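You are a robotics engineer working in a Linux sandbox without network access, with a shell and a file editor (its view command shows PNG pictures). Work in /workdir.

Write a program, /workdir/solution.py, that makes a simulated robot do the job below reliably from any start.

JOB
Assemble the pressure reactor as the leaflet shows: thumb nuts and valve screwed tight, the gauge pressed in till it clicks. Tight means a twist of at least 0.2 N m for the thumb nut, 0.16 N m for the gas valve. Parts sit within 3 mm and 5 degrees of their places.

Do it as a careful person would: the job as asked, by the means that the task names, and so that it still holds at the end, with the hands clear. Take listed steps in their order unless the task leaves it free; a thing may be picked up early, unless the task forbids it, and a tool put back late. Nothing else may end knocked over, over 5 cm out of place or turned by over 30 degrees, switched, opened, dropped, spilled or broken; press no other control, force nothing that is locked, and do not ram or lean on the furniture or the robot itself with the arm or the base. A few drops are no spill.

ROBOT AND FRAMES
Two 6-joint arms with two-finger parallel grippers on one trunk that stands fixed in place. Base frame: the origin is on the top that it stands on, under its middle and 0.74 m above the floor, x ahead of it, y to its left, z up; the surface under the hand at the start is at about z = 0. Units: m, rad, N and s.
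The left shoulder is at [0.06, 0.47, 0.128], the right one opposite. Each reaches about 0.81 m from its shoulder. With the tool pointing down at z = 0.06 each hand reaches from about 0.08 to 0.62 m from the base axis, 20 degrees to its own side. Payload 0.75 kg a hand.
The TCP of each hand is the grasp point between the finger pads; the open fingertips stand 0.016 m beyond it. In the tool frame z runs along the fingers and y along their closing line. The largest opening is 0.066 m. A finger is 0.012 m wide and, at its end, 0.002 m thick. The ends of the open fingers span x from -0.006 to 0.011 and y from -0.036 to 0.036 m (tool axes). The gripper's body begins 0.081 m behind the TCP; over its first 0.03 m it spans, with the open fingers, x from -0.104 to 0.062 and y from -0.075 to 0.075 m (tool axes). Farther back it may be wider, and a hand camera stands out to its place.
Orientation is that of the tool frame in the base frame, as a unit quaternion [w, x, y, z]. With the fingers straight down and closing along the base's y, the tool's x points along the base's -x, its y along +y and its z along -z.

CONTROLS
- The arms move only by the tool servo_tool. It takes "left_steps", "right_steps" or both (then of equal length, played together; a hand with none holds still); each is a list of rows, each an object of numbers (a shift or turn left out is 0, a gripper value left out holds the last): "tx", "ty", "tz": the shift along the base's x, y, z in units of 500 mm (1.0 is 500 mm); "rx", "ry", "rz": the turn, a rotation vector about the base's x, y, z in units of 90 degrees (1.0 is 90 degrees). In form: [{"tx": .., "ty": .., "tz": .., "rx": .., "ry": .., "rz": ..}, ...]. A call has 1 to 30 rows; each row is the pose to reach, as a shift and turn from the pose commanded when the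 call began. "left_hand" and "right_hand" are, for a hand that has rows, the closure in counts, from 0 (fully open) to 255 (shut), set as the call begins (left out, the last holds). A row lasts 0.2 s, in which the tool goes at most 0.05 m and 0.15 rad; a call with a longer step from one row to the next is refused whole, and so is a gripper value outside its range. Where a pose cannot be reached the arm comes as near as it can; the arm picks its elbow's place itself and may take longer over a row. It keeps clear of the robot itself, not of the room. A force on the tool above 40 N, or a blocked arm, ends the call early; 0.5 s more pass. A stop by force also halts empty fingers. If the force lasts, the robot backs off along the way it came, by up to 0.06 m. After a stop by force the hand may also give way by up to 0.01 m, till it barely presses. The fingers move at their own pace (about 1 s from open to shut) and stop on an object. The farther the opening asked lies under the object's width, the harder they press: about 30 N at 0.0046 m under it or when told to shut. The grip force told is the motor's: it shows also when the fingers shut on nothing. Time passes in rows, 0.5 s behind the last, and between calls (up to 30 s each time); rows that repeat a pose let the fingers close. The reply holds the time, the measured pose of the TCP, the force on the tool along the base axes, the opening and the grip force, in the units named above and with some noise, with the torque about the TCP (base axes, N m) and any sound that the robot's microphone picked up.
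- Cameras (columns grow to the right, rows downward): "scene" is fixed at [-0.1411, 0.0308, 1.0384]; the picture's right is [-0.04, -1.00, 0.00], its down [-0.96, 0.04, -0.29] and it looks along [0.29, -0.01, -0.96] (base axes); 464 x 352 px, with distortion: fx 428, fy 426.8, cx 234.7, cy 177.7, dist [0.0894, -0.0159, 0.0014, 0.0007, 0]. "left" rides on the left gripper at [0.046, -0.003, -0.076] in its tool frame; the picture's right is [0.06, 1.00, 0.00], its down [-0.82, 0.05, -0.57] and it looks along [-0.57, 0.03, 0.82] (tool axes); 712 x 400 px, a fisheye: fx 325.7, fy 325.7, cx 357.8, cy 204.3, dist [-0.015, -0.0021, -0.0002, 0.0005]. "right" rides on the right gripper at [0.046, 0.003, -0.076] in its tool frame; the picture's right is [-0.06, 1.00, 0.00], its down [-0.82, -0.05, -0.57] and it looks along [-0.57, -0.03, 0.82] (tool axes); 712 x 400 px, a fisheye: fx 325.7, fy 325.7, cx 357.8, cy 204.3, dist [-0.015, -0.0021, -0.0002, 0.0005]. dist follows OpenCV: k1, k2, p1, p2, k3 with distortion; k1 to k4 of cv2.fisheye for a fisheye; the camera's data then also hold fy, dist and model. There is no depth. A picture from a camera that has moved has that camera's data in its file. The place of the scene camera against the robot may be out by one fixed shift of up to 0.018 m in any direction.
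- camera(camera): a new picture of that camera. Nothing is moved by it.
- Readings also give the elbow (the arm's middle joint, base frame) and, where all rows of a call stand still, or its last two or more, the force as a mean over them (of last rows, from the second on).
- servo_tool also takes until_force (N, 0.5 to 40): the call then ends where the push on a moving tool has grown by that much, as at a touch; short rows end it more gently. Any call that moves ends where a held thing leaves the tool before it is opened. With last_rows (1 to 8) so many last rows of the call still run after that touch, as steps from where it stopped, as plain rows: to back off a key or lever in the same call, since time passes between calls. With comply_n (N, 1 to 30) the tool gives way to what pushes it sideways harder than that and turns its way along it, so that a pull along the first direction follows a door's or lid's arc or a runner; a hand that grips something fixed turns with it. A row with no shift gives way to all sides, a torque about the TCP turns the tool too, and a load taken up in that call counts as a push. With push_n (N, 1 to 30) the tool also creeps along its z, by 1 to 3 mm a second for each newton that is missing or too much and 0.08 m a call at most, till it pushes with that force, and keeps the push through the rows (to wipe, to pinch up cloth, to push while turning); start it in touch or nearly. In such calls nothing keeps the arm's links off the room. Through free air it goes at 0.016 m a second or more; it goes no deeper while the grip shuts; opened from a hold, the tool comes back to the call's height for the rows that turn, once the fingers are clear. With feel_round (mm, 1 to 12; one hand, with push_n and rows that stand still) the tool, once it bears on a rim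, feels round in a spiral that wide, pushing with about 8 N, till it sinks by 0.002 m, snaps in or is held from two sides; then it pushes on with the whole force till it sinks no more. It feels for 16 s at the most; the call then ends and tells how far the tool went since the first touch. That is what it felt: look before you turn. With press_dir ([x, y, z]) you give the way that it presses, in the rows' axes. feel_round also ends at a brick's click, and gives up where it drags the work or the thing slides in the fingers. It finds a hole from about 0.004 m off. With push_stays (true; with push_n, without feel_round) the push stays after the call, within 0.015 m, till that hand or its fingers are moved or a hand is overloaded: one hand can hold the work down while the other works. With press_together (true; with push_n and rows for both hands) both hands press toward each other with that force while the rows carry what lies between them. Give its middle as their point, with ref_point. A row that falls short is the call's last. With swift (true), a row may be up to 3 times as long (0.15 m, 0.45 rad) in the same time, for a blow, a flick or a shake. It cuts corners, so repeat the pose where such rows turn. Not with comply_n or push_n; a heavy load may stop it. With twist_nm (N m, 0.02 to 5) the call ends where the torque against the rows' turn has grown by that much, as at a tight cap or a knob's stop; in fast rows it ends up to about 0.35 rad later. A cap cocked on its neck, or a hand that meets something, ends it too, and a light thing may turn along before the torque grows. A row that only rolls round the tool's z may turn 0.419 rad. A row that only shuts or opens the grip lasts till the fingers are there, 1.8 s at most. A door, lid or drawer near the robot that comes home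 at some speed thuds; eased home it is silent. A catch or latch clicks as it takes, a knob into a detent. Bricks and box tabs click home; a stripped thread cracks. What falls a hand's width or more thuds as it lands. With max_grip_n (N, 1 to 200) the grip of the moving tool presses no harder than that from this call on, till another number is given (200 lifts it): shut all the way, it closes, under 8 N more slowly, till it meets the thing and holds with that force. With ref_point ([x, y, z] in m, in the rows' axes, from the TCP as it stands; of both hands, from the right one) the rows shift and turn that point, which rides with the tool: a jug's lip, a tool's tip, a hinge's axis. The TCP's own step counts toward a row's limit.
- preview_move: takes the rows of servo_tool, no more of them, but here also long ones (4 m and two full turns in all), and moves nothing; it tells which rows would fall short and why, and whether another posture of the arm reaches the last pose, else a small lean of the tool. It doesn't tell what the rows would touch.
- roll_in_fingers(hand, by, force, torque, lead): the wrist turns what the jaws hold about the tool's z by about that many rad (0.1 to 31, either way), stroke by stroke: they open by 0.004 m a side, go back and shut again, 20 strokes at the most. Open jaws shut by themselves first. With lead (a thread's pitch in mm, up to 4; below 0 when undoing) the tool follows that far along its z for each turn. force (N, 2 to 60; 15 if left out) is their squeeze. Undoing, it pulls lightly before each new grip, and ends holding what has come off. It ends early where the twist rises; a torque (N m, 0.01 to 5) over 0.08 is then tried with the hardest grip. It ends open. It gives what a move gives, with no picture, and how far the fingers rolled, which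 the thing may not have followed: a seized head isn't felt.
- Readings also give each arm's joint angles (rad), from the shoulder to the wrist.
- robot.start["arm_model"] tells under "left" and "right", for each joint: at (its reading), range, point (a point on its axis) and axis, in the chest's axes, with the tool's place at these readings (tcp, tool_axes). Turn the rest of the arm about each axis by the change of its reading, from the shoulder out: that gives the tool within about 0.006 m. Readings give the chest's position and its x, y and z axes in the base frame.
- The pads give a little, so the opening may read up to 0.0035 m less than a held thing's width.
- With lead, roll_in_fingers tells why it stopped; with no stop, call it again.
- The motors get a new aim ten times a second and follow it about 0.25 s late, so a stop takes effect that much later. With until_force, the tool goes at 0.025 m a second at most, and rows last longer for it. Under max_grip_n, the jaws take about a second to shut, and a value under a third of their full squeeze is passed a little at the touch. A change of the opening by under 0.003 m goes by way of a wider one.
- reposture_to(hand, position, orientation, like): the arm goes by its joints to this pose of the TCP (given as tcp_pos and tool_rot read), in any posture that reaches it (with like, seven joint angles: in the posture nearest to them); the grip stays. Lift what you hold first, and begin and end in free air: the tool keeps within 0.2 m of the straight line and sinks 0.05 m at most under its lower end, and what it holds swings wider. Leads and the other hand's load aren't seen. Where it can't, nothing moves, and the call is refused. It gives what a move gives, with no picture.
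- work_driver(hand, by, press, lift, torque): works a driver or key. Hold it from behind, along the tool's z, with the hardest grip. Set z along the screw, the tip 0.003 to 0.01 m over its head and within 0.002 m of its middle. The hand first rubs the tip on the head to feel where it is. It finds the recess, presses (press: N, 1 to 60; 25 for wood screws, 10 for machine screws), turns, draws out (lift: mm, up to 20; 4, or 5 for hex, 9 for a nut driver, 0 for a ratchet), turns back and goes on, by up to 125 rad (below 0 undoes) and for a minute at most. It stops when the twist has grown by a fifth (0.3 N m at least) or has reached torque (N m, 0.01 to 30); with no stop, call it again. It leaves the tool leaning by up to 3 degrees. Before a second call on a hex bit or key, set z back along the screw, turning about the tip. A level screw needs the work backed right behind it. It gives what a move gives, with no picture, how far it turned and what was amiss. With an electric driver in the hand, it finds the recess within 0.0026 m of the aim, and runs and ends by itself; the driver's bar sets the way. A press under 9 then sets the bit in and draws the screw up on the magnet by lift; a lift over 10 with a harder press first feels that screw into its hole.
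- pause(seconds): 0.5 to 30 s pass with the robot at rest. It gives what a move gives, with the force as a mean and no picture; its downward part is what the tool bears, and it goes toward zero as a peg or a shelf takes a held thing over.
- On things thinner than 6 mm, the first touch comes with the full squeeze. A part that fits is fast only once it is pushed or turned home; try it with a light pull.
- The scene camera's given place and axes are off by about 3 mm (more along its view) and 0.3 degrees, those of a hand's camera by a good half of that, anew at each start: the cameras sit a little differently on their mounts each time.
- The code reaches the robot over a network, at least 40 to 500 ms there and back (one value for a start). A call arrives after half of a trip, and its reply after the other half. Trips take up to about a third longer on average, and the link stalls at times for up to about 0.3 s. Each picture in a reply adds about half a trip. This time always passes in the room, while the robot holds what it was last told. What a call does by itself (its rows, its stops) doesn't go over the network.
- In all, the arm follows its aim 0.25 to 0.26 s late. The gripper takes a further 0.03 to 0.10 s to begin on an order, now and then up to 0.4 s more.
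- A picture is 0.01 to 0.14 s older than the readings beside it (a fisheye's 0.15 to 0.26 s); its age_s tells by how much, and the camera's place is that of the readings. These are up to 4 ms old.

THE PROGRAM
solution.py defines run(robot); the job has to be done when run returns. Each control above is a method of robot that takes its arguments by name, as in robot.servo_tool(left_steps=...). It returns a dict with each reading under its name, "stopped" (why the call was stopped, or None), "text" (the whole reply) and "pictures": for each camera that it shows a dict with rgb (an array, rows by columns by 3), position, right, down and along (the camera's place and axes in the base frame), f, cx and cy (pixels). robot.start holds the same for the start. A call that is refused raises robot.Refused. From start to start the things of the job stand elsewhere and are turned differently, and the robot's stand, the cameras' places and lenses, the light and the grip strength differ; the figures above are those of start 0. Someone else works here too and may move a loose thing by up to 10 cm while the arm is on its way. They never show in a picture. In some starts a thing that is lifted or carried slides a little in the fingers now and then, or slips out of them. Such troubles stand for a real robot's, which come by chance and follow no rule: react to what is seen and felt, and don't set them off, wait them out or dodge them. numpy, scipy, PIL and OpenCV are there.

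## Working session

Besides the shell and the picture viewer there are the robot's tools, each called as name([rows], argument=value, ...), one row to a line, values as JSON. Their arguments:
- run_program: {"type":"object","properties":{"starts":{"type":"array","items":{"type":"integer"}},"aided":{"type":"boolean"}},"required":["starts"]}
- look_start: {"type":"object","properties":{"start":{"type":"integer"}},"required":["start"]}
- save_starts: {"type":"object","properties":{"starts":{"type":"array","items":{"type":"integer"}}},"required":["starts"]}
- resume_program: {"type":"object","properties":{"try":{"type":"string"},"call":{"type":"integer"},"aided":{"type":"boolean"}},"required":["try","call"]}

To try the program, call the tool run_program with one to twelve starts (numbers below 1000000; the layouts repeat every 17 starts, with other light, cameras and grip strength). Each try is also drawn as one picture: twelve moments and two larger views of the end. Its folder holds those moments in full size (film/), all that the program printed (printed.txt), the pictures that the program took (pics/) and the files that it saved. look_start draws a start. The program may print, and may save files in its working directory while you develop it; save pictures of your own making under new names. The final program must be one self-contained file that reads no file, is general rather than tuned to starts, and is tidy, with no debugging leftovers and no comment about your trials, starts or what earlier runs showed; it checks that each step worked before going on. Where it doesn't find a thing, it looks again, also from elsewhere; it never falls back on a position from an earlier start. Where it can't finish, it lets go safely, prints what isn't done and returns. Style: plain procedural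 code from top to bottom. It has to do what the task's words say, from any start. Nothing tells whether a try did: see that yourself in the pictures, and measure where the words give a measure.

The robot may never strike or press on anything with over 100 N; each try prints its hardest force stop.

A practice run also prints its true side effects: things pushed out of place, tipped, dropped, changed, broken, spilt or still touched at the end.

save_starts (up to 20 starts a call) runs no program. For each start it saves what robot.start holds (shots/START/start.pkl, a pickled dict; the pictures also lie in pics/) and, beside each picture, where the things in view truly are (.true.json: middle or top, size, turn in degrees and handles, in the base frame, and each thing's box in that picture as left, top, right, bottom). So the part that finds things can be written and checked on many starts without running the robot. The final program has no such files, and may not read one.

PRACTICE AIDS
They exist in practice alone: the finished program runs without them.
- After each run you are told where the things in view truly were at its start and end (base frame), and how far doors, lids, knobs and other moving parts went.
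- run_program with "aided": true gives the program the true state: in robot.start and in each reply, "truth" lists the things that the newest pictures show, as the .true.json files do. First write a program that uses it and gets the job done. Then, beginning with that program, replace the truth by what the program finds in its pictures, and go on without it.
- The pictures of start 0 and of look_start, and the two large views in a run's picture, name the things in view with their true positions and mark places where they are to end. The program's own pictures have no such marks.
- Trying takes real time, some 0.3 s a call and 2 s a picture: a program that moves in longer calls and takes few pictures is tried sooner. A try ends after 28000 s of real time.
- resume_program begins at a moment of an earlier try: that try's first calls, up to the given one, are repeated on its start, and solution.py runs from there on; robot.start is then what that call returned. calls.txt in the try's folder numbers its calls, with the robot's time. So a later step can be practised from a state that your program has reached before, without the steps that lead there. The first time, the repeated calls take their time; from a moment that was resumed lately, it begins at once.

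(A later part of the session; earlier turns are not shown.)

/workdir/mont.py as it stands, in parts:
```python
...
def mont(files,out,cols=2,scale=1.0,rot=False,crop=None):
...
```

```bash
cd /workdir; cat exp.py; cat body.py; cat vis0.py
```

```text
import pickle,time
np.set_printoptions(linewidth=200,suppress=True)
LOG=[]; ST={}
OFF={}
FL=open('log.txt','w',buffering=1)
def say(*a): print(*a,file=FL)
def call(name,**kw):
    r=getattr(ST['robot'],name)(**kw); ST['n']=ST.get('n',0)+1
    if 'left_tcp_pos' in r: ST['r']=r
    return r
def readpose(h): r=ST['r']; return np.array(r[h+'_tcp_pos']),q2R(r[h+'_tool_rot'])
def readq(h):
    q=joints(ST['r'],h); k=ik(h,*readpose(h))
    return k if k is not None and abs(k-q).max()<.03 else q
def true(h): return fk(h,readq(h)+OFF[h])
def rows_for(p0,R0,poses):
    return [dict(zip(['tx','ty','tz','rx','ry','rz'],map(float,np.r_[(p-p0)/0.5,Rot.from_matrix(R@R0.T).as_rotvec()/(np.pi/2)]))) for p,R in poses]
def play(h,P,start,**kw):
    p0,R0=start
    while P:
        c,P=P[:18],P[18:]
        r=call('servo_tool',**{h+'_steps':rows_for(p0,R0,c)},**kw); p0,R0=c[-1]
        if r['stopped']: say('STOP',r['stopped']); break
    return r
def jmove(h,q1,hold=0,step=.045,**kw):
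    q0=readq(h); n=1
    while True:
        P=[fk(h,q0+(q1-q0)*k/n) for k in range(n+1)]
        if all(np.linalg.norm(a[0]-b[0])<step and np.linalg.norm(Rot.from_matrix(a[1]@b[1].T).as_rotvec())<0.14 for a,b in zip(P,P[1:])): break
        n+=1
    return play(h,P[1:]+[P[-1]]*hold,P[0],**kw)
def err(h,p,R):
    a,b=true(h); return (a-p)*1e3,Rot.from_matrix(b@R.T).as_rotvec()/D
def goto(h,p,R,n=0,tol=.5,**kw):
    p=np.array(p,float); q=ik(h,p,R); assert q is not None,(h,p)
    q=q-OFF[h]; r=jmove(h,q,**kw)
    for i in range(n):
        e,a=err(h,p,R)
        if np.linalg.norm(e)<tol and np.linalg.norm(a)<.5: break
        r=jmove(h,q)
    e,a=err(h,p,R); say(ST['n'],'goto',h,p.round(4),e.round(1),a.round(1),r[h+'_contact_force'],r[h+'_opening'],r['time'])
    return r
def line(h,d,n=None,**kw):
    p,R=true(h); d=np.array(d,float); n=n or max(1,int(np.ceil(np.linalg.norm(d)/.015))); q0=readq(h); 
    P=[fk(h,ik(h,p+d*k/n,R)-OFF[h]) for k in range(n+1)]
    r=play(h,P[1:],P[0],**kw); e,a=err(h,p+d,R); say(ST['n'],'line',h,d,true(h)[0].round(4),e.round(1),a.round(1),r[h+'_contact_force'],r[h+'_opening'],r['time'],sound(r)); return r
def sound(r): return [l for l in r['text'].split('\n') if not l.startswith(('left_','right_','chest','time','left joints','right joints'))]
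def grip(h,c,**kw):
    r=call('servo_tool',**{h+'_steps':[{}],h+'_hand':c},**kw); say(ST['n'],'grip',h,c,r[h+'_opening'],r[h+'_grip_force'],r[h+'_contact_force'],r['time'],sound(r)); return r
def snap(h,tag=''):
    c=call('camera',camera=h)
    LOG.append(dict(h=h,tag=tag,pic=c['pictures'][h],r={k:v for k,v in ST['r'].items() if k not in('pictures','text')},truth=c.get('truth')))
    pickle.dump(LOG,open('log.pkl','wb')); return c.get('truth')
def where(tr,name): say('   truth',[(t['centre'],t['yaw'],t['tilt'],t['foot_top_z']) for t in tr if t['name']==name])
def look(h,target,dist,az,el,tag='',roll=0):
    a=np.array([np.cos(az*D)*np.cos(el*D),np.sin(az*D)*np.cos(el*D),-np.sin(el*D)])
    R=Rz(az*D)@Ry((el-66)*D)@DOWN
    v=R@Ry(-24*D)@[0,0,1]
    p=np.array(target)-dist*v-R@[.046,0,-.076]
    goto(h,p,R,hold=2); snap(h,tag)
def begin(robot):
    ST['robot']=robot; ST['r']=robot.start
C=np.array([.285,.09,0]); Z=np.array([0,0,1.])
def feel(h,push=10,mm=4,**kw):
    a=true(h)[0]; t=ST['r']['time']; r=call('servo_tool',**{h+'_steps':[{}]},push_n=push,feel_round=mm,**kw); say(ST['n'],'feel',((true(h)[0]-a)*1e3).round(1),true(h)[0].round(4),r[h+'_contact_force'],round(r['time']-t,1),sound(r)); return r
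def push(h,f=10,n=5,**kw):
    a=true(h)[0]; t=ST['r']['time']; r=call('servo_tool',**{h+'_steps':[{}]*n},push_n=f,**kw); say(ST['n'],'push',((true(h)[0]-a)*1e3).round(1),true(h)[0].round(4),r[h+'_contact_force'],round(r['time']-t,1),sound(r)); return r
def other(h): return 'left' if h=='right' else 'right'
def see(h,name,near=None):
    tr=snap(h,name); T=[t for t in tr if t['name']==name]
    if not T: say('   unseen',name); return None
    t=min(T,key=lambda t:np.linalg.norm(np.array(t['centre'])-(C+Z*.15 if near is None else near))); say('   truth',name,t['centre'],t['yaw'],t['tilt']); return np.array(t['centre'])
def centre(h,name,xy,z,R):
    c=see(other(h),name); p=true(h)[0]; p=p+np.r_[xy[:2]-c[:2],z-c[2]]; goto(h,p,R,n=3); snap(h,name+' over'); see(other(h),name)
OFF.update(left=np.array([0.6,0.3,-0.2,-1.2,0.,-2.])*D,right=np.array([0.2,0.2,-0.6,-0.3,0.6,3.3])*D)
def run(robot):
    begin(robot); h='left'; Y=Rz(90*D)@DOWN
    call('pause',seconds=.5)
    line(h,[0,0,-.02],until_force=5); see('right','white liner')
    feel(h,10,4); see('right','white liner')
    push(h,8,25); see('right','white liner')
    push(h,8,10); c=see('right','white liner'); snap(h,'liner in')
    if c[2]>.1: return
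    grip(h,60); line(h,[0,0,.06]);snap(h,'liner in'); see('right','white liner'); grip(h,0)
    Y=DOWN
    goto(h,[.2,.25,.2],Y); goto(h,[.057,.295,.1],Y); goto(h,[.057,.295,.05],Y,n=2)
    goto(h,[.057,.295,.024],Y,n=3); grip(h,255,max_grip_n=20); line(h,[0,0,.16])
    goto(h,C+Z*.2,Y); centre(h,'liner lid',C,.15,Y)
    line(h,[0,0,-.03],until_force=5); see('right','liner lid')
    feel(h,10,4); see('right','liner lid')
    grip(h,60); line(h,[0,0,.06]);snap(h,'lid on'); see('right','liner lid'); grip(h,0)
    goto(h,[.2,.25,.2],Y); goto(h,[.165,.272,.1],Y); goto(h,[.165,.272,.06],Y,n=2); snap(h,'gasket')
    goto(h,[.165,.272,.040],Y,n=3); snap(h,'gasket'); grip(h,255,max_grip_n=20); line(h,[0,0,.15]); snap(h,'gasket held')
    goto(h,C+Z*.2,Y); centre(h,'red gasket',C,.15,Y)
import numpy as np, cv2
from kin import *
cv2.setNumThreads(1)
def pose(R=np.eye(3),p=(0,0,0)):
    T=np.eye(4); T[:3,:3]=R; T[:3,3]=p; return T
def inv(T): return pose(T[:3,:3].T,-T[:3,:3].T@T[:3,3])
def xf(T,X): return X@T[:3,:3].T+T[:3,3]
def project(cam,Y):
    r=np.hypot(Y[:,0],Y[:,1])+1e-12; th=np.arctan2(r,Y[:,2]); k=cam['dist']; t=th*th
    d=th*(1+t*(k[0]+t*(k[1]+t*(k[2]+t*k[3]))))/r
    return np.c_[cam['f']*d*Y[:,0]+cam['cx'],cam['fy']*d*Y[:,1]+cam['cy']]
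def rays(cam,u):
    x=(u[:,0]-cam['cx'])/cam['f']; y=(u[:,1]-cam['cy'])/cam['fy']; d=np.hypot(x,y)+1e-12; th=d; k=cam['dist']
    for _ in range(4):
        t=th*th; th=d/(1+t*(k[0]+t*(k[1]+t*(k[2]+t*k[3]))))
    return np.c_[np.sin(th)*x/d,np.sin(th)*y/d,np.cos(th)]
def cyl(r,z0,z1,mat,at=(0,0,0),R=np.eye(3),edges='tbs'):
    return dict(kind='cyl',half=np.array([r,r,(z1-z0)/2]),T=pose(R,np.array(at)+R@[0,0,(z0+z1)/2]),mat=mat,edges=edges)
def box(sx,sy,z0,z1,mat,at=(0,0,0),R=np.eye(3)):
    return dict(kind='box',half=np.array([sx/2,sy/2,(z1-z0)/2]),T=pose(R,np.array(at)+R@[0,0,(z0+z1)/2]),mat=mat,edges='')
def hole(r,z,mat,at=(0,0,0),R=np.eye(3),up=1):
    return cyl(r,z-1e-4,z+1e-4,mat,at,R,'t' if up>0 else 'b')
def placed(model,T): return [dict(s,T=T@s['T']) for s in model]
def hit(s,eye,d):
    R=s['T'][:3,:3]; o=(eye-s['T'][:3,3])@R; v=d@R; h=s['half']
    v=np.where(np.abs(v)<1e-9,1e-9,v)
    if s['kind']=='box':
        a=(-h-o)/v; b=(h-o)/v; t0=np.minimum(a,b).max(1); t1=np.maximum(a,b).min(1)
    else:
        A=v[:,0]**2+v[:,1]**2; B=o[0]*v[:,0]+o[1]*v[:,1]; q=B*B-A*(o[0]**2+o[1]**2-h[0]**2); w=np.sqrt(np.maximum(q,0))
        a=(-h[2]-o[2])/v[:,2]; b=(h[2]-o[2])/v[:,2]
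        t0=np.maximum((-B-w)/A,np.minimum(a,b)); t1=np.where(q>0,np.minimum((-B+w)/A,np.maximum(a,b)),-1)
    return np.where((t1>t0)&(t0>0),t0,np.inf)
def outline(s,eye,n=None):
    h=s['half']; R=s['T'][:3,:3]; o=(eye-s['T'][:3,3])@R; step=np.linalg.norm(o)*0.012 if n is None else None
    cnt=lambda L: n or int(np.clip(L/step,2,70))
    P=[];V=[]
    if s['kind']=='cyl':
        m=max(8,cnt(6.28*h[0])); a=np.arange(m)*2*np.pi/m; c=np.c_[np.cos(a),np.sin(a),0*a]
        for e,z in(('t',1),('b',-1)):
            if e in s['edges']: P.append(c*h[0]+[0,0,z*h[2]]); V.append(c[:,[1,0,2]]*[-1,1,0])
        rho=np.hypot(o[0],o[1])
        if 's' in s['edges'] and (n or rho>h[0]*1.05):
            m=cnt(2*h[2]); z=((np.arange(m)+.5)/m*2-1)*h[2]
            for sg in(-1,1):
                b=np.arctan2(o[1],o[0])+sg*np.arccos(min(1,h[0]/rho)); P.append(np.c_[0*z+h[0]*np.cos(b),0*z+h[0]*np.sin(b),z]); V.append(np.tile([0,0,1.],(m,1)))
    else:
        for k in range(3):
            m=cnt(2*h[k]); z=((np.arange(m)+.5)/m*2-1)
            for a in(-1,1):
                for b in(-1,1):
                    X=np.zeros((m,3)); X[:,k]=z; X[:,(k+1)%3]=a; X[:,(k+2)%3]=b; P.append(X*h); V.append(np.tile(np.eye(3)[k],(m,1)))
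    if not P: return np.zeros((0,3)),np.zeros((0,3))
    return xf(s['T'],np.vstack(P)),np.vstack(V)@R.T
def visible(solids,eye,X):
    d=X-eye; L=np.linalg.norm(d,axis=1); d=d/L[:,None]; ok=np.ones(len(X),bool)
    for s in solids: ok&=hit(dict(s,half=np.maximum(s['half']-5e-5,1e-6)),eye,d)>L-1e-4
    return ok
def samp(img,u):
    u=u.astype(np.float32); return cv2.remap(img,u[...,0],u[...,1],cv2.INTER_LINEAR,borderMode=cv2.BORDER_REPLICATE)
def openmask(rgb):
    g=cv2.GaussianBlur(rgb.max(2),(0,0),1); H,W=g.shape
    z=np.zeros((H,W),np.uint8)
    cv2.fillPoly(z,[np.array([[0,170],[130,165],[265,115],[275,165],[215,400],[0,400]]),np.array([[712,170],[600,170],[452,118],[450,170],[510,400],[712,400]])],1)
    m=((g<95)&(z>0)).astype(np.uint8); m=cv2.morphologyEx(m,cv2.MORPH_CLOSE,np.ones((5,5),np.uint8))
    yy,xx=np.mgrid[:H,:W]; m|=(np.hypot(xx-357,yy-204)>350).astype(np.uint8); m[:2]=m[-2:]=1
    return cv2.dilate(m,np.ones((7,7),np.uint8))
def match(cam,img,mask,Tc,X,V,sig):
    Ti=inv(Tc); Y=xf(Ti,X); u=project(cam,Y); t=project(cam,Y+1e-5*V@Ti[:3,:3].T)-u; t/=np.linalg.norm(t,axis=1)[:,None]+1e-12; n=np.c_[-t[:,1],t[:,0]]
    L=max(3,int(2.5*sig)); s=np.arange(-L-1,L+1.1,.5); U=u[:,None]+s[None,:,None]*n[:,None]
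    P=sum(samp(img,U+k*t[:,None]) for k in(-1,0,1))/3
    G=np.linalg.norm(P[:,4:]-P[:,:-4],axis=2); s=s[2:-2]
    inside=(u[:,0]>2)&(u[:,0]<img.shape[1]-3)&(u[:,1]>2)&(u[:,1]<img.shape[0]-3)
    M=samp(mask,U[:,2:-2]); G=G*(M==0)
    pk=np.zeros_like(G); pk[:,1:-1]=(G[:,1:-1]>=G[:,2:])&(G[:,1:-1]>G[:,:-2])&(G[:,2:]>0)&(G[:,:-2]>0)
    sc=pk*G/(G+25)*np.exp(-.5*(s/sig)**2); j=np.clip(sc.argmax(1),1,len(s)-2); i=np.arange(len(u))
    a,b,c=G[i,j-1],G[i,j],G[i,j+1]; off=s[j]+.5*np.clip(.5*(a-c)/(a-2*b+c-1e-9),-1,1)
    w=sc[i,j]*inside*(b>6)
    return u,n,off,w,inside&(samp(mask,u[:,None])[:,0]==0)
def grad(cam,Tc,X,n):
    Ti=inv(Tc); Y=xf(Ti,X); u=project(cam,Y)
    return np.stack([((project(cam,Y+1e-6*Ti[:3,k])-u)*n).sum(1)*1e6 for k in range(3)],1)
def campose(p): return pose(np.linalg.svd(np.c_[p['right'],p['down'],p['along']])[0]@np.linalg.svd(np.c_[p['right'],p['down'],p['along']])[2],p['position'])
def twist(x,c): R=rv(x[:3]); return pose(R,c-R@c+x[3:])
def all_edges(solids,eye,use=None):
    E=[outline(s,eye) for s in (use or solids)]; X=np.vstack([e[0] for e in E]); V=np.vstack([e[1] for e in E]); ok=visible(solids,eye,X); return X[ok],V[ok]
def fitcam(p,Tc,solids,sigs,use=None):
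    img=p['rgb'].astype(np.float32); mask=p.setdefault('mask',openmask(p['rgb']))
    X,V=all_edges(solids,Tc[:3,3],use)
    for sg in sigs:
        u,n,off,w,ins=match(p,img,mask,Tc,X,V,sg); g=grad(p,Tc,X,n); c=Tc[:3,3]; J=-np.c_[np.cross(X-c,g),g]
        x=np.linalg.solve((J.T*w)@J+np.diag([1e3]*3+[1e5]*3)*sg,(J.T*w)@off); Tc=twist(x,c)@Tc
    return Tc,w.sum()/max(1,ins.sum()),ins.sum()
def draw(p,Tc,solids,z=1,col=(0,255,0)):
    im=cv2.resize(p['rgb'][:,:,::-1],None,fx=z,fy=z,interpolation=cv2.INTER_CUBIC); X,V=all_edges(solids,Tc[:3,3])
    for x,y in (project(p,xf(inv(Tc),X))+.5)*z-.5:
        if 0<=x<im.shape[1]-1 and 0<=y<im.shape[0]-1: im[int(round(y)),int(round(x))]=col
    return im
```

```bash
cd /workdir; cat shape.py cal2.py lg.py mont.py; ls runs shots/0 tmp; cat shots/0/pics/*left.true.json | head -c 3000; ls runs/002_start0/pics
```

```text
from vis0 import *
import pickle,sys,mont
np.set_printoptions(linewidth=200,suppress=True)
def fitshape(views,build,P,free,sigs,prior=(.3*D,.002),n=36,verbose=True):
    """views: list of dict(pic,T). build(P,view)-> solids in world. P: dict of params (in place)."""
    for v in views: v.setdefault('T0',v['T'].copy()); v['pic'].setdefault('mask',openmask(v['pic']['rgb']))
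    K=len(free)
    for sg in sigs:
        H=np.zeros((K,K)); b=np.zeros(K); back=[]; tot=[]
        for v in views:
            p=v['pic']; Tc=v['T']; eye=Tc[:3,3]; S=build(P,v)
            cnt=[int(np.clip((6.28*s['half'][0] if s['kind']=='cyl' else 2*s['half'].max())/np.linalg.norm(s['T'][:3,3]-eye)/.012,8,60)) for s in S]
            pts=lambda S:[np.vstack(a) for a in zip(*[outline(s,eye,c) for s,c in zip(S,cnt)])]
            X,V=pts(S); ok=visible(S,eye,X); X=X[ok]; V=V[ok]
            u,nn,off,w,ins=match(p,p['rgb'].astype(np.float32),p['mask'],Tc,X,V,sg); g=grad(p,Tc,X,nn); Jc=-np.c_[np.cross(X-eye,g),g]
            Js=np.zeros((len(X),K))
            for k,name in enumerate(free):
                if name.startswith(('a_l','a_r','left','right')): continue
                Q=dict(P); Q[name]+=1e-5; Js[:,k]=((pts(build(Q,v))[0][ok]-X)*g).sum(1)*1e5
            pr=np.diag([1/prior[0]**2]*3+[1/prior[1]**2]*3)*2
            def ee(Q):
                T0=calib(Q,v) if 'q' in v else v['T0']; return np.r_[Rot.from_matrix((T0@inv(Tc))[:3,:3]).as_rotvec(),T0[:3,3]-eye]
            e=ee(P); Je=np.zeros((6,K))
            for k,name in enumerate(free):
                if name.startswith(('a_l','a_r','left','right')): Q=dict(P); Q[name]+=1e-5; Je[:,k]=(ee(Q)-e)*1e5
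            v['e']=e
            A=np.linalg.inv((Jc.T*w)@Jc+pr); B=(Js.T*w)@Jc-Je.T@pr; bc=(Jc.T*w)@off+pr@e
            H+=(Js.T*w)@Js+Je.T@pr@Je-B@A@B.T; b+=(Js.T*w)@off-Je.T@pr@e-B@A@bc; back.append((A,B,bc)); tot.append(np.sqrt((w*off**2).sum()/w.sum()))
        for k,name in enumerate(free):
            if name.startswith(('a_leftc','a_rightc')): H[k,k]+=2/(.17*D)**2; b[k]-=2*P[name]/(.17*D)**2
            if name.startswith(('a_leftg','a_rightg')): H[k,k]+=2/(1*D)**2; b[k]-=2*P[name]/(1*D)**2
        x=np.linalg.solve(H+np.diag([1e2 if f.startswith('a_') else 2e5 for f in free]),b)
        for k,name in enumerate(free): P[name]+=x[k]
        for v,(A,B,bc) in zip(views,back): v['T']=twist(A@(bc-B.T@x),v['T'][:3,3])@v['T']
    if verbose:
        sd=np.sqrt(np.diag(np.linalg.inv(H+1e-6*np.eye(K))))
        print('rms',np.round(np.median(tot),2),' '.join('%s=%.2f(%.2f)'%(f,P[f]*(1/D if f.startswith('a_') else 1e3),s*(1/D if f.startswith('a_') else 1e3)) for f,s in zip(free,sd)))
def crop(v,S,c,rad,z=None,size=330,over=True):
    p=v['pic']; Y=xf(inv(v['T']),np.array([c])); u=project(p,Y)[0]; r=rad/np.linalg.norm(Y)*p['f']; z=size/(2*r)
    M=np.array([[z,0,size/2-z*u[0]],[0,z,size/2-z*u[1]]]); im=cv2.warpAffine(p['rgb'][:,:,::-1],M,(size,size),flags=cv2.INTER_CUBIC)
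    if over:
        X,V=all_edges(S,v['T'][:3,3])
        for x,y in project(p,xf(inv(v['T']),X))*z+M[:,2]:
            if 0<=x<size-1 and 0<=y<size-1: cv2.circle(im,(int(round(x)),int(round(y))),1 if size>400 else 0,(0,0,255),-1)
    return im

from cal2 import grav
def calib(P,v):
    h=v['h']; q=v['q']; dq=np.array([P['a_%s%d'%(h,i)] for i in range(6)])+v['g']*[0,P['a_%sg1'%h],P['a_%sg2'%h],P['a_%sg3'%h],P['a_%sg4'%h],0]
    return pose(*fk(h,q+dq)[::-1])@inv(pose(*fk(h,q)[::-1]))@v['Tr']@twist(np.array([P['a_%sc%d'%(h,i)] for i in range(3)]+[P['%sc%d'%(h,i)] for i in range(3)]),np.zeros(3))
def calpar(off):
    P={}
    for h in off:
        for i in range(6): P['a_%s%d'%(h,i)]=off[h][i]*D
        for i in range(3): P['a_%sc%d'%(h,i)]=0; P['%sc%d'%(h,i)]=0
        for i in range(1,5): P['a_%sg%d'%(h,i)]=0
    return P
def mkview(e,P,T=None):
    h=e['h']; v=dict(pic=e['pic'],h=h,q=joints(e['r'],h),Tr=campose(e['pic']),tag=e.get('tag'),truth=e.get('truth'),r=e['r']); v['g']=grav(h,v['q']); v['T']=calib(P,v) if T is None else T; return v
from vis0 import *
import pickle,sys
from scipy.optimize import least_squares
np.set_printoptions(linewidth=200,suppress=True)
def grav(h,q):
    p,R,e,w=fk(h,q,True); s=SG[h]; A=Rz(s*q[0]); B=A@Ry(q[1]+q[2])
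    hand=w+R@[-0.008,0,0.09]; ms=[((SH[h]+e)/2,.8),((e+w)/2,.75),(hand,.6)]
    ax=[(A[:,1],SH[h],0),(A[:,1],e,1),(s*B[:,2],w,2),(B@Rz(s*q[3])[:,1],w,2),(s*R[:,2],w,2)]
    return np.array([0]+[sum(np.cross(c-o,[0,0,-9.8*m])@a for c,m in ms[k:]) for a,o,k in ax])
def model(h,e,x,mode):
    r=e['r']; q=joints(r,h); T0=campose(e['pic']); Tt=pose(q2R(r[h+'_tool_rot']),r[h+'_tcp_pos'])
    p,R=fk(h,q); C=inv(Tt)@T0
    dq=x[:6].copy()
    if mode>0: dq+=x[12:18]*grav(h,q)
    if mode>1: dq+=x[18:24]*np.tanh((e['cmd']['q']-q)/0.005)
    if mode>2: dq+=x[24:30]*(q-[1,0,1.5,0,1.6,0])
    p2,R2=fk(h,q+dq)
    return pose(R2,p2)@inv(pose(R,p))@T0@twist(x[6:12],np.zeros(3)),C
if __name__=='__main__':
  for st in [0,4,9]:
    L=pickle.load(open(f'runs/003_start{st}/log.pkl','rb')); O=pickle.load(open(f'tmp/cal{st}.pkl','rb'))
    for h in SH:
        I=[i for i,e in enumerate(L) if e['h']==h and O[i][1]>0.5]
        for mode in [0,1,2]:
            def res(x):
                o=[]
                for i in I:
                    T,C=model(h,L[i],x,mode); d=inv(T)@O[i][0]
                    o+=list(Rot.from_matrix(d[:3,:3]).as_rotvec()/(.2*D))+list(d[:3,3]/.001)
                return np.r_[o,x/np.r_[[5*D]*6,[.2*D]*3,[.002]*3,[.01,.01,.02,.1,.1,.1],[.01]*6,[.02]*6]]
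            r=least_squares(res,np.zeros(30),loss='soft_l1',x_scale=.01); f=r.fun[:-30].reshape(-1,6)
            print(st,h,len(I),mode,'med',(np.median(abs(f),0)*[.2,.2,.2,1,1,1]).round(2),'off',(r.x[:6]/D).round(1),'cam',(r.x[6:9]/D).round(1),(r.x[9:12]*1e3).round(1),'k',r.x[13:18].round(3),'bl',(r.x[18:24]/D).round(2))
import pickle,sys,mont,cv2
L=pickle.load(open(sys.argv[1]+'/log.pkl','rb')); I=[int(a) for a in sys.argv[4:]] or range(len(L)); ims=[]
for i in I:
    im=L[i]['pic']['rgb'][::-1,::-1,::-1][40:,130:-130].copy(); cv2.putText(im,'%d %s %s'%(i,L[i]['h'][0],L[i].get('tag','')),(4,22),0,.7,(0,0,255),2); ims.append(im)
mont.mont(ims,'tmp/m.png',int(sys.argv[2]),float(sys.argv[3]))
import sys,cv2,numpy as np
def mont(files,out,cols=2,scale=1.0,rot=False,crop=None):
    ims=[]
    for f in files:
        im=cv2.imread(f) if isinstance(f,str) else f
        if crop: im=im[crop[1]:crop[3],crop[0]:crop[2]]
        if rot: im=im[::-1,::-1]
        im=cv2.resize(im,None,fx=scale,fy=scale,interpolation=cv2.INTER_CUBIC if scale>1 else cv2.INTER_AREA)
        if isinstance(f,str): cv2.putText(im,f.split('/')[-1][:-4],(4,14),0,0.45,(0,0,255),1)
        ims.append(im)
    h=max(i.shape[0] for i in ims); w=max(i.shape[1] for i in ims)
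    ims=[cv2.copyMakeBorder(i,0,h-i.shape[0],0,w-i.shape[1],0) for i in ims]
    while len(ims)%cols: ims.append(ims[0]*0)
    cv2.imwrite(out,np.vstack([np.hstack(ims[i:i+cols]) for i in range(0,len(ims),cols)]))
if __name__=='__main__':
    import argparse
    a=argparse.ArgumentParser(); a.add_argument('f',nargs='+'); a.add_argument('-c',type=int,default=2); a.add_argument('-s',type=float,default=1); a.add_argument('-r',action='store_true'); a.add_argument('-o',default='/workdir/tmp/m.png'); a.add_argument('-k',type=int,nargs=4)
    a=a.parse_args(); mont(a.f,a.o,a.c,a.s,a.r,a.k)
runs:
002_start0
003_start0
003_start4
003_start9
004_start4
005_start4
006_start4
007_start4

shots/0:
pics
start.pkl

tmp:
a.py
cal0.pkl
cal4.pkl
cal9.pkl
m.png
sc0.png
sc1.png
sc2.png
sc3.png
sc4.png
sh0.pkl
sh4.pkl
{"time_s": 0.0, "things": [{"name": "white liner", "centre": [0.181, 0.331, 0.046], "size": [0.044, 0.044, 0.091], "yaw": 105.0, "tilt": 0, "foot_top_z": [0.0, 0.091], "box": [473, -58, 569, 18]}, {"name": "liner lid", "centre": [0.477, 0.231, 0.008], "size": [0.044, 0.044, 0.015], "yaw": 62.0, "tilt": 0, "foot_top_z": [0.0, 0.015], "box": [364, 183, 397, 214]}, {"name": "red gasket", "centre": [0.142, 0.156, 0.029], "size": [0.058, 0.057, 0.006], "yaw": -86.0, "tilt": 0, "foot_top_z": [0.026, 0.032], "box": [319, -107, 382, -59]}, {"name": "reactor head", "centre": [0.252, 0.164, 0.041], "size": [0.104, 0.104, 0.042], "yaw": -86.0, "tilt": 0, "foot_top_z": [0.02, 0.062], "box": [291, -34, 401, 63]}, {"name": "thumb nut", "centre": [0.086, -0.203, 0.016], "size": [0.026, 0.026, 0.031], "yaw": -143.0, "tilt": 0, "foot_top_z": [0.0, 0.031], "box": [66, -99, 116, -55]}, {"name": "thumb nut", "centre": [0.208, -0.339, 0.016], "size": [0.026, 0.026, 0.031], "yaw": -116.0, "tilt": 0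, "foot_top_z": [0.0, 0.031], "box": [25, 1, 49, 33]}, {"name": "thumb nut", "centre": [0.147, 0.04, 0.016], "size": [0.026, 0.026, 0.031], "yaw": 89.0, "tilt": 0, "foot_top_z": [0.0, 0.031], "box": [223, -94, 262, -62]}, {"name": "thumb nut", "centre": [0.268, 0.029, 0.016], "size": [0.026, 0.026, 0.031], "yaw": 34.0, "tilt": 0, "foot_top_z": [0.0, 0.031], "box": [206, 9, 239, 37]}, {"name": "gas valve", "centre": [0.119, -0.143, 0.03], "size": [0.042, 0.026, 0.06], "yaw": 107.0, "tilt": 0, "foot_top_z": [0.0, 0.06], "box": [67, -103, 149, -29]}, {"name": "pressure gauge", "centre": [0.177, -0.368, 0.019], "size": [0.05, 0.022, 0.075], "yaw": -23.0, "tilt": 65, "foot_top_z": [-0.018, 0.056]}, {"name": "leaflet", "centre": [0.475, -0.202, 0.133], "size": [0.42, 0.193, 0.265], "yaw": -88.0, "tilt": 0, "foot_top_z": [0.0, 0.265], "box": [2, 76, 224, 363]}, {"name": "parts board", "centre": [0.207, 0.16, 0.016], "size": [0.13, 0.22, 0.031], "yaw": -86.0, "tilt": 0, "foot_top_z": [0.0, 0.031], "box": [264, -111, 440, 76]}, {"name": "parts board", "centre": [0.215, -0.26, 0.012], "size": [0.13, 0.22, 0.024], "yaw": -90.0, "tilt": 0, "foot_top_z": [0.0, 0.025], "box": [4, -105, 166, 112]}]}000_left.json
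000_left.png
000_right.json
000_right.png
000_scene.json
000_scene.png
002_left.json
002_left.png
005_right.json
005_right.png
007_right.json
007_right.png
009_right.json
009_right.png
014_right.json
014_right.png
016_right.json
016_right.png
020_right.json
020_right.png
023_left.json
023_left.png
026_left.json
026_left.png
```

View /workdir/start0/pics/000_left.png

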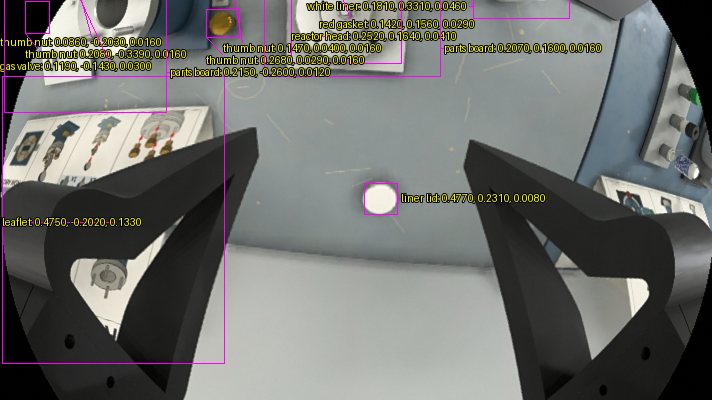

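View /workdir/start0/pics/000_scene.png

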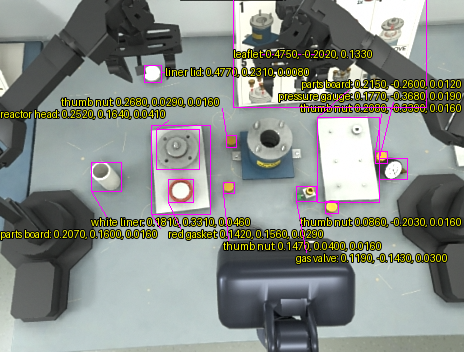

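```bash
cd /workdir; ls runs/002_start0 runs/007_start4; python3 mont.py runs/002_start0/pics/005_right.png runs/002_start0/pics/007_right.png runs/002_start0/pics/009_right.png runs/002_start0/pics/014_right.png -r -c 2 -s 1.3
```

```text
runs/002_start0:
calls.txt
film
film.png
pics
printed.txt
solution.py

runs/007_start4:
calls.txt
film
film.png
log.pkl
log.txt
pics
printed.txt
solution.py
```

View /workdir/tmp/m.png

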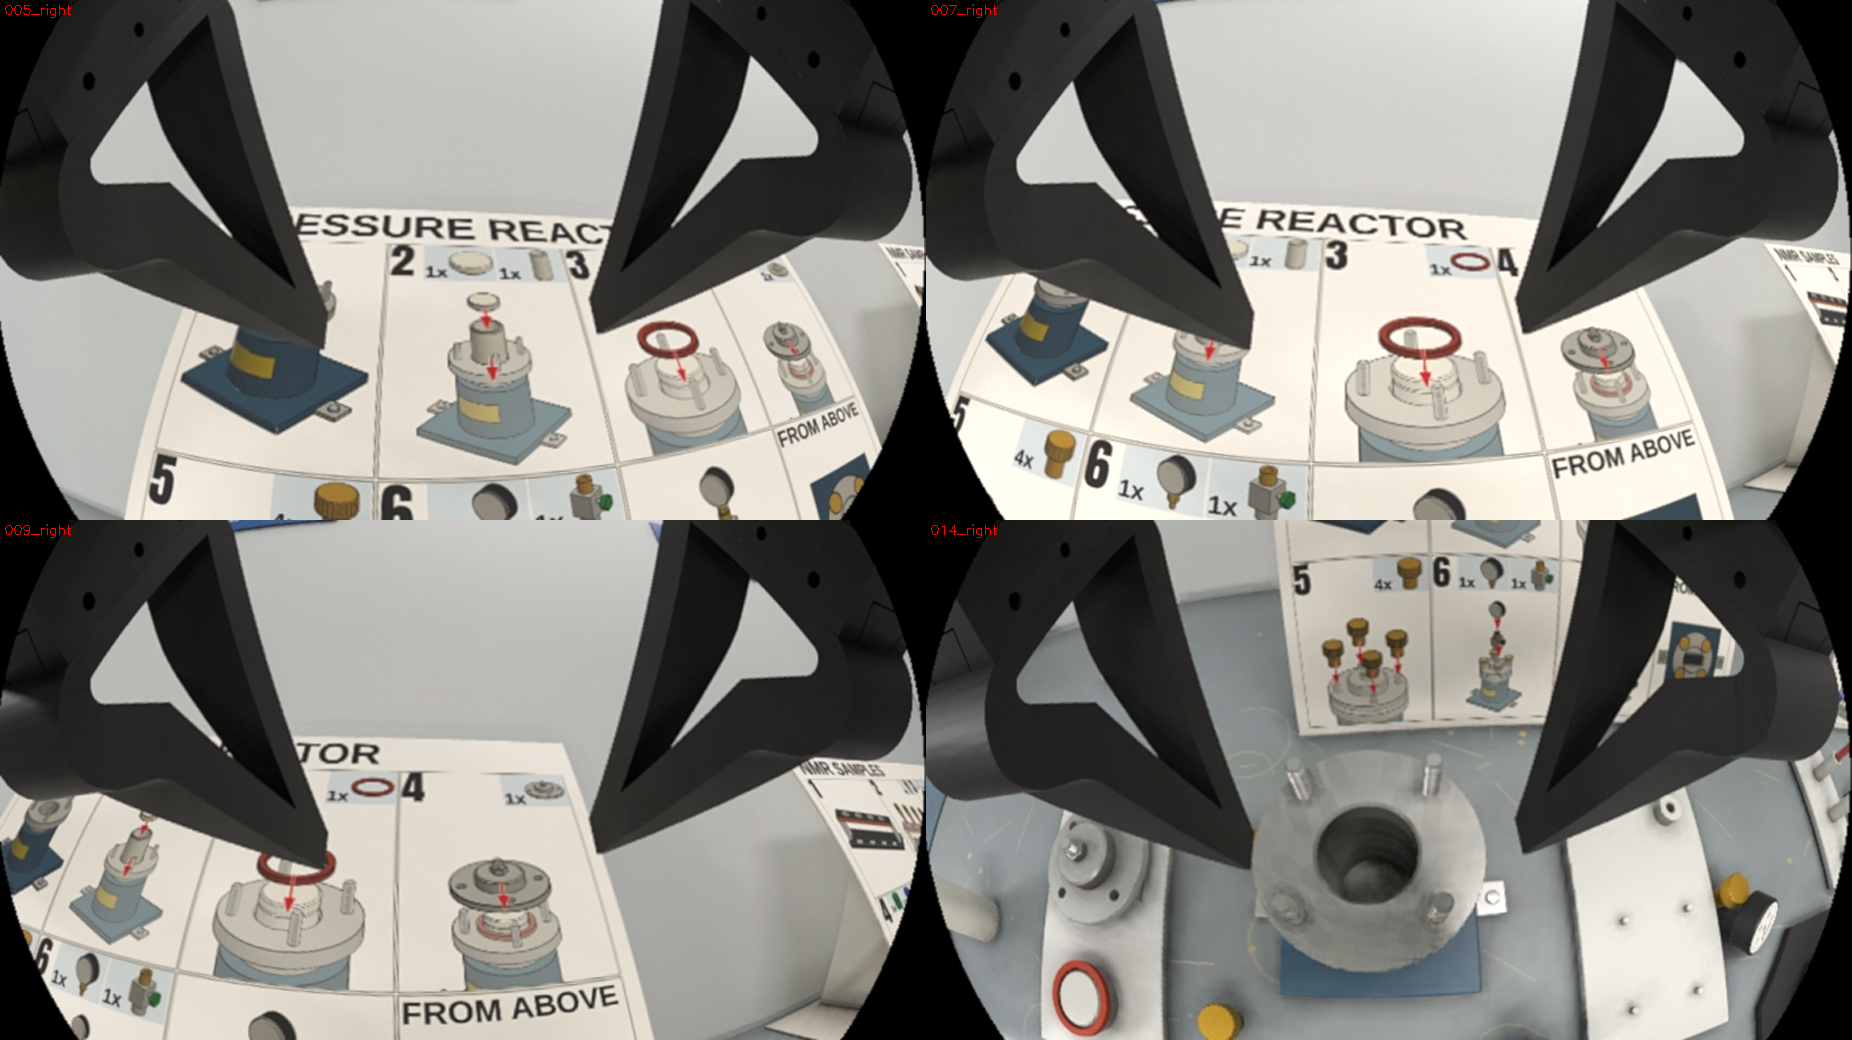

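```bash
cd /workdir; python3 - <<'E'
import pickle,cv2,numpy as np,mont
ims=[]
for f in ['016_right','020_right']:
    ims.append(cv2.imread(f'runs/002_start0/pics/{f}.png')[::-1,::-1])
ims.append(cv2.imread('runs/002_start0/pics/023_left.png')[::-1,::-1])
ims.append(cv2.imread('runs/002_start0/pics/026_left.png')[::-1,::-1])
mont.mont(ims,'tmp/m.png',2,1.2)
E
cat runs/002_start0/calls.txt | head -40; ls runs/002_start0/film
```

```text
1 3.0 s servo_tool
2 3.1 s camera
3 5.8 s servo_tool
4 5.9 s camera
5 7.2 s servo_tool
6 7.3 s camera
7 8.5 s servo_tool
8 8.6 s camera
9 11.3 s servo_tool
10 11.4 s preview_move
11 13.2 s servo_tool
12 13.2 s camera
13 14.1 s servo_tool
14 14.2 s camera
15 15.7 s servo_tool
16 17.1 s servo_tool
17 17.1 s camera
18 18.6 s servo_tool
19 21.6 s servo_tool
20 21.7 s camera
21 23.1 s servo_tool
22 23.2 s camera
23 24.9 s pause
00_0s.png
01_0s.png
02_6s.png
03_6s.png
04_11s.png
05_11s.png
06_17s.png
07_17s.png
08_23s.png
09_23s.png
10_25s.png
11_25s.png
```

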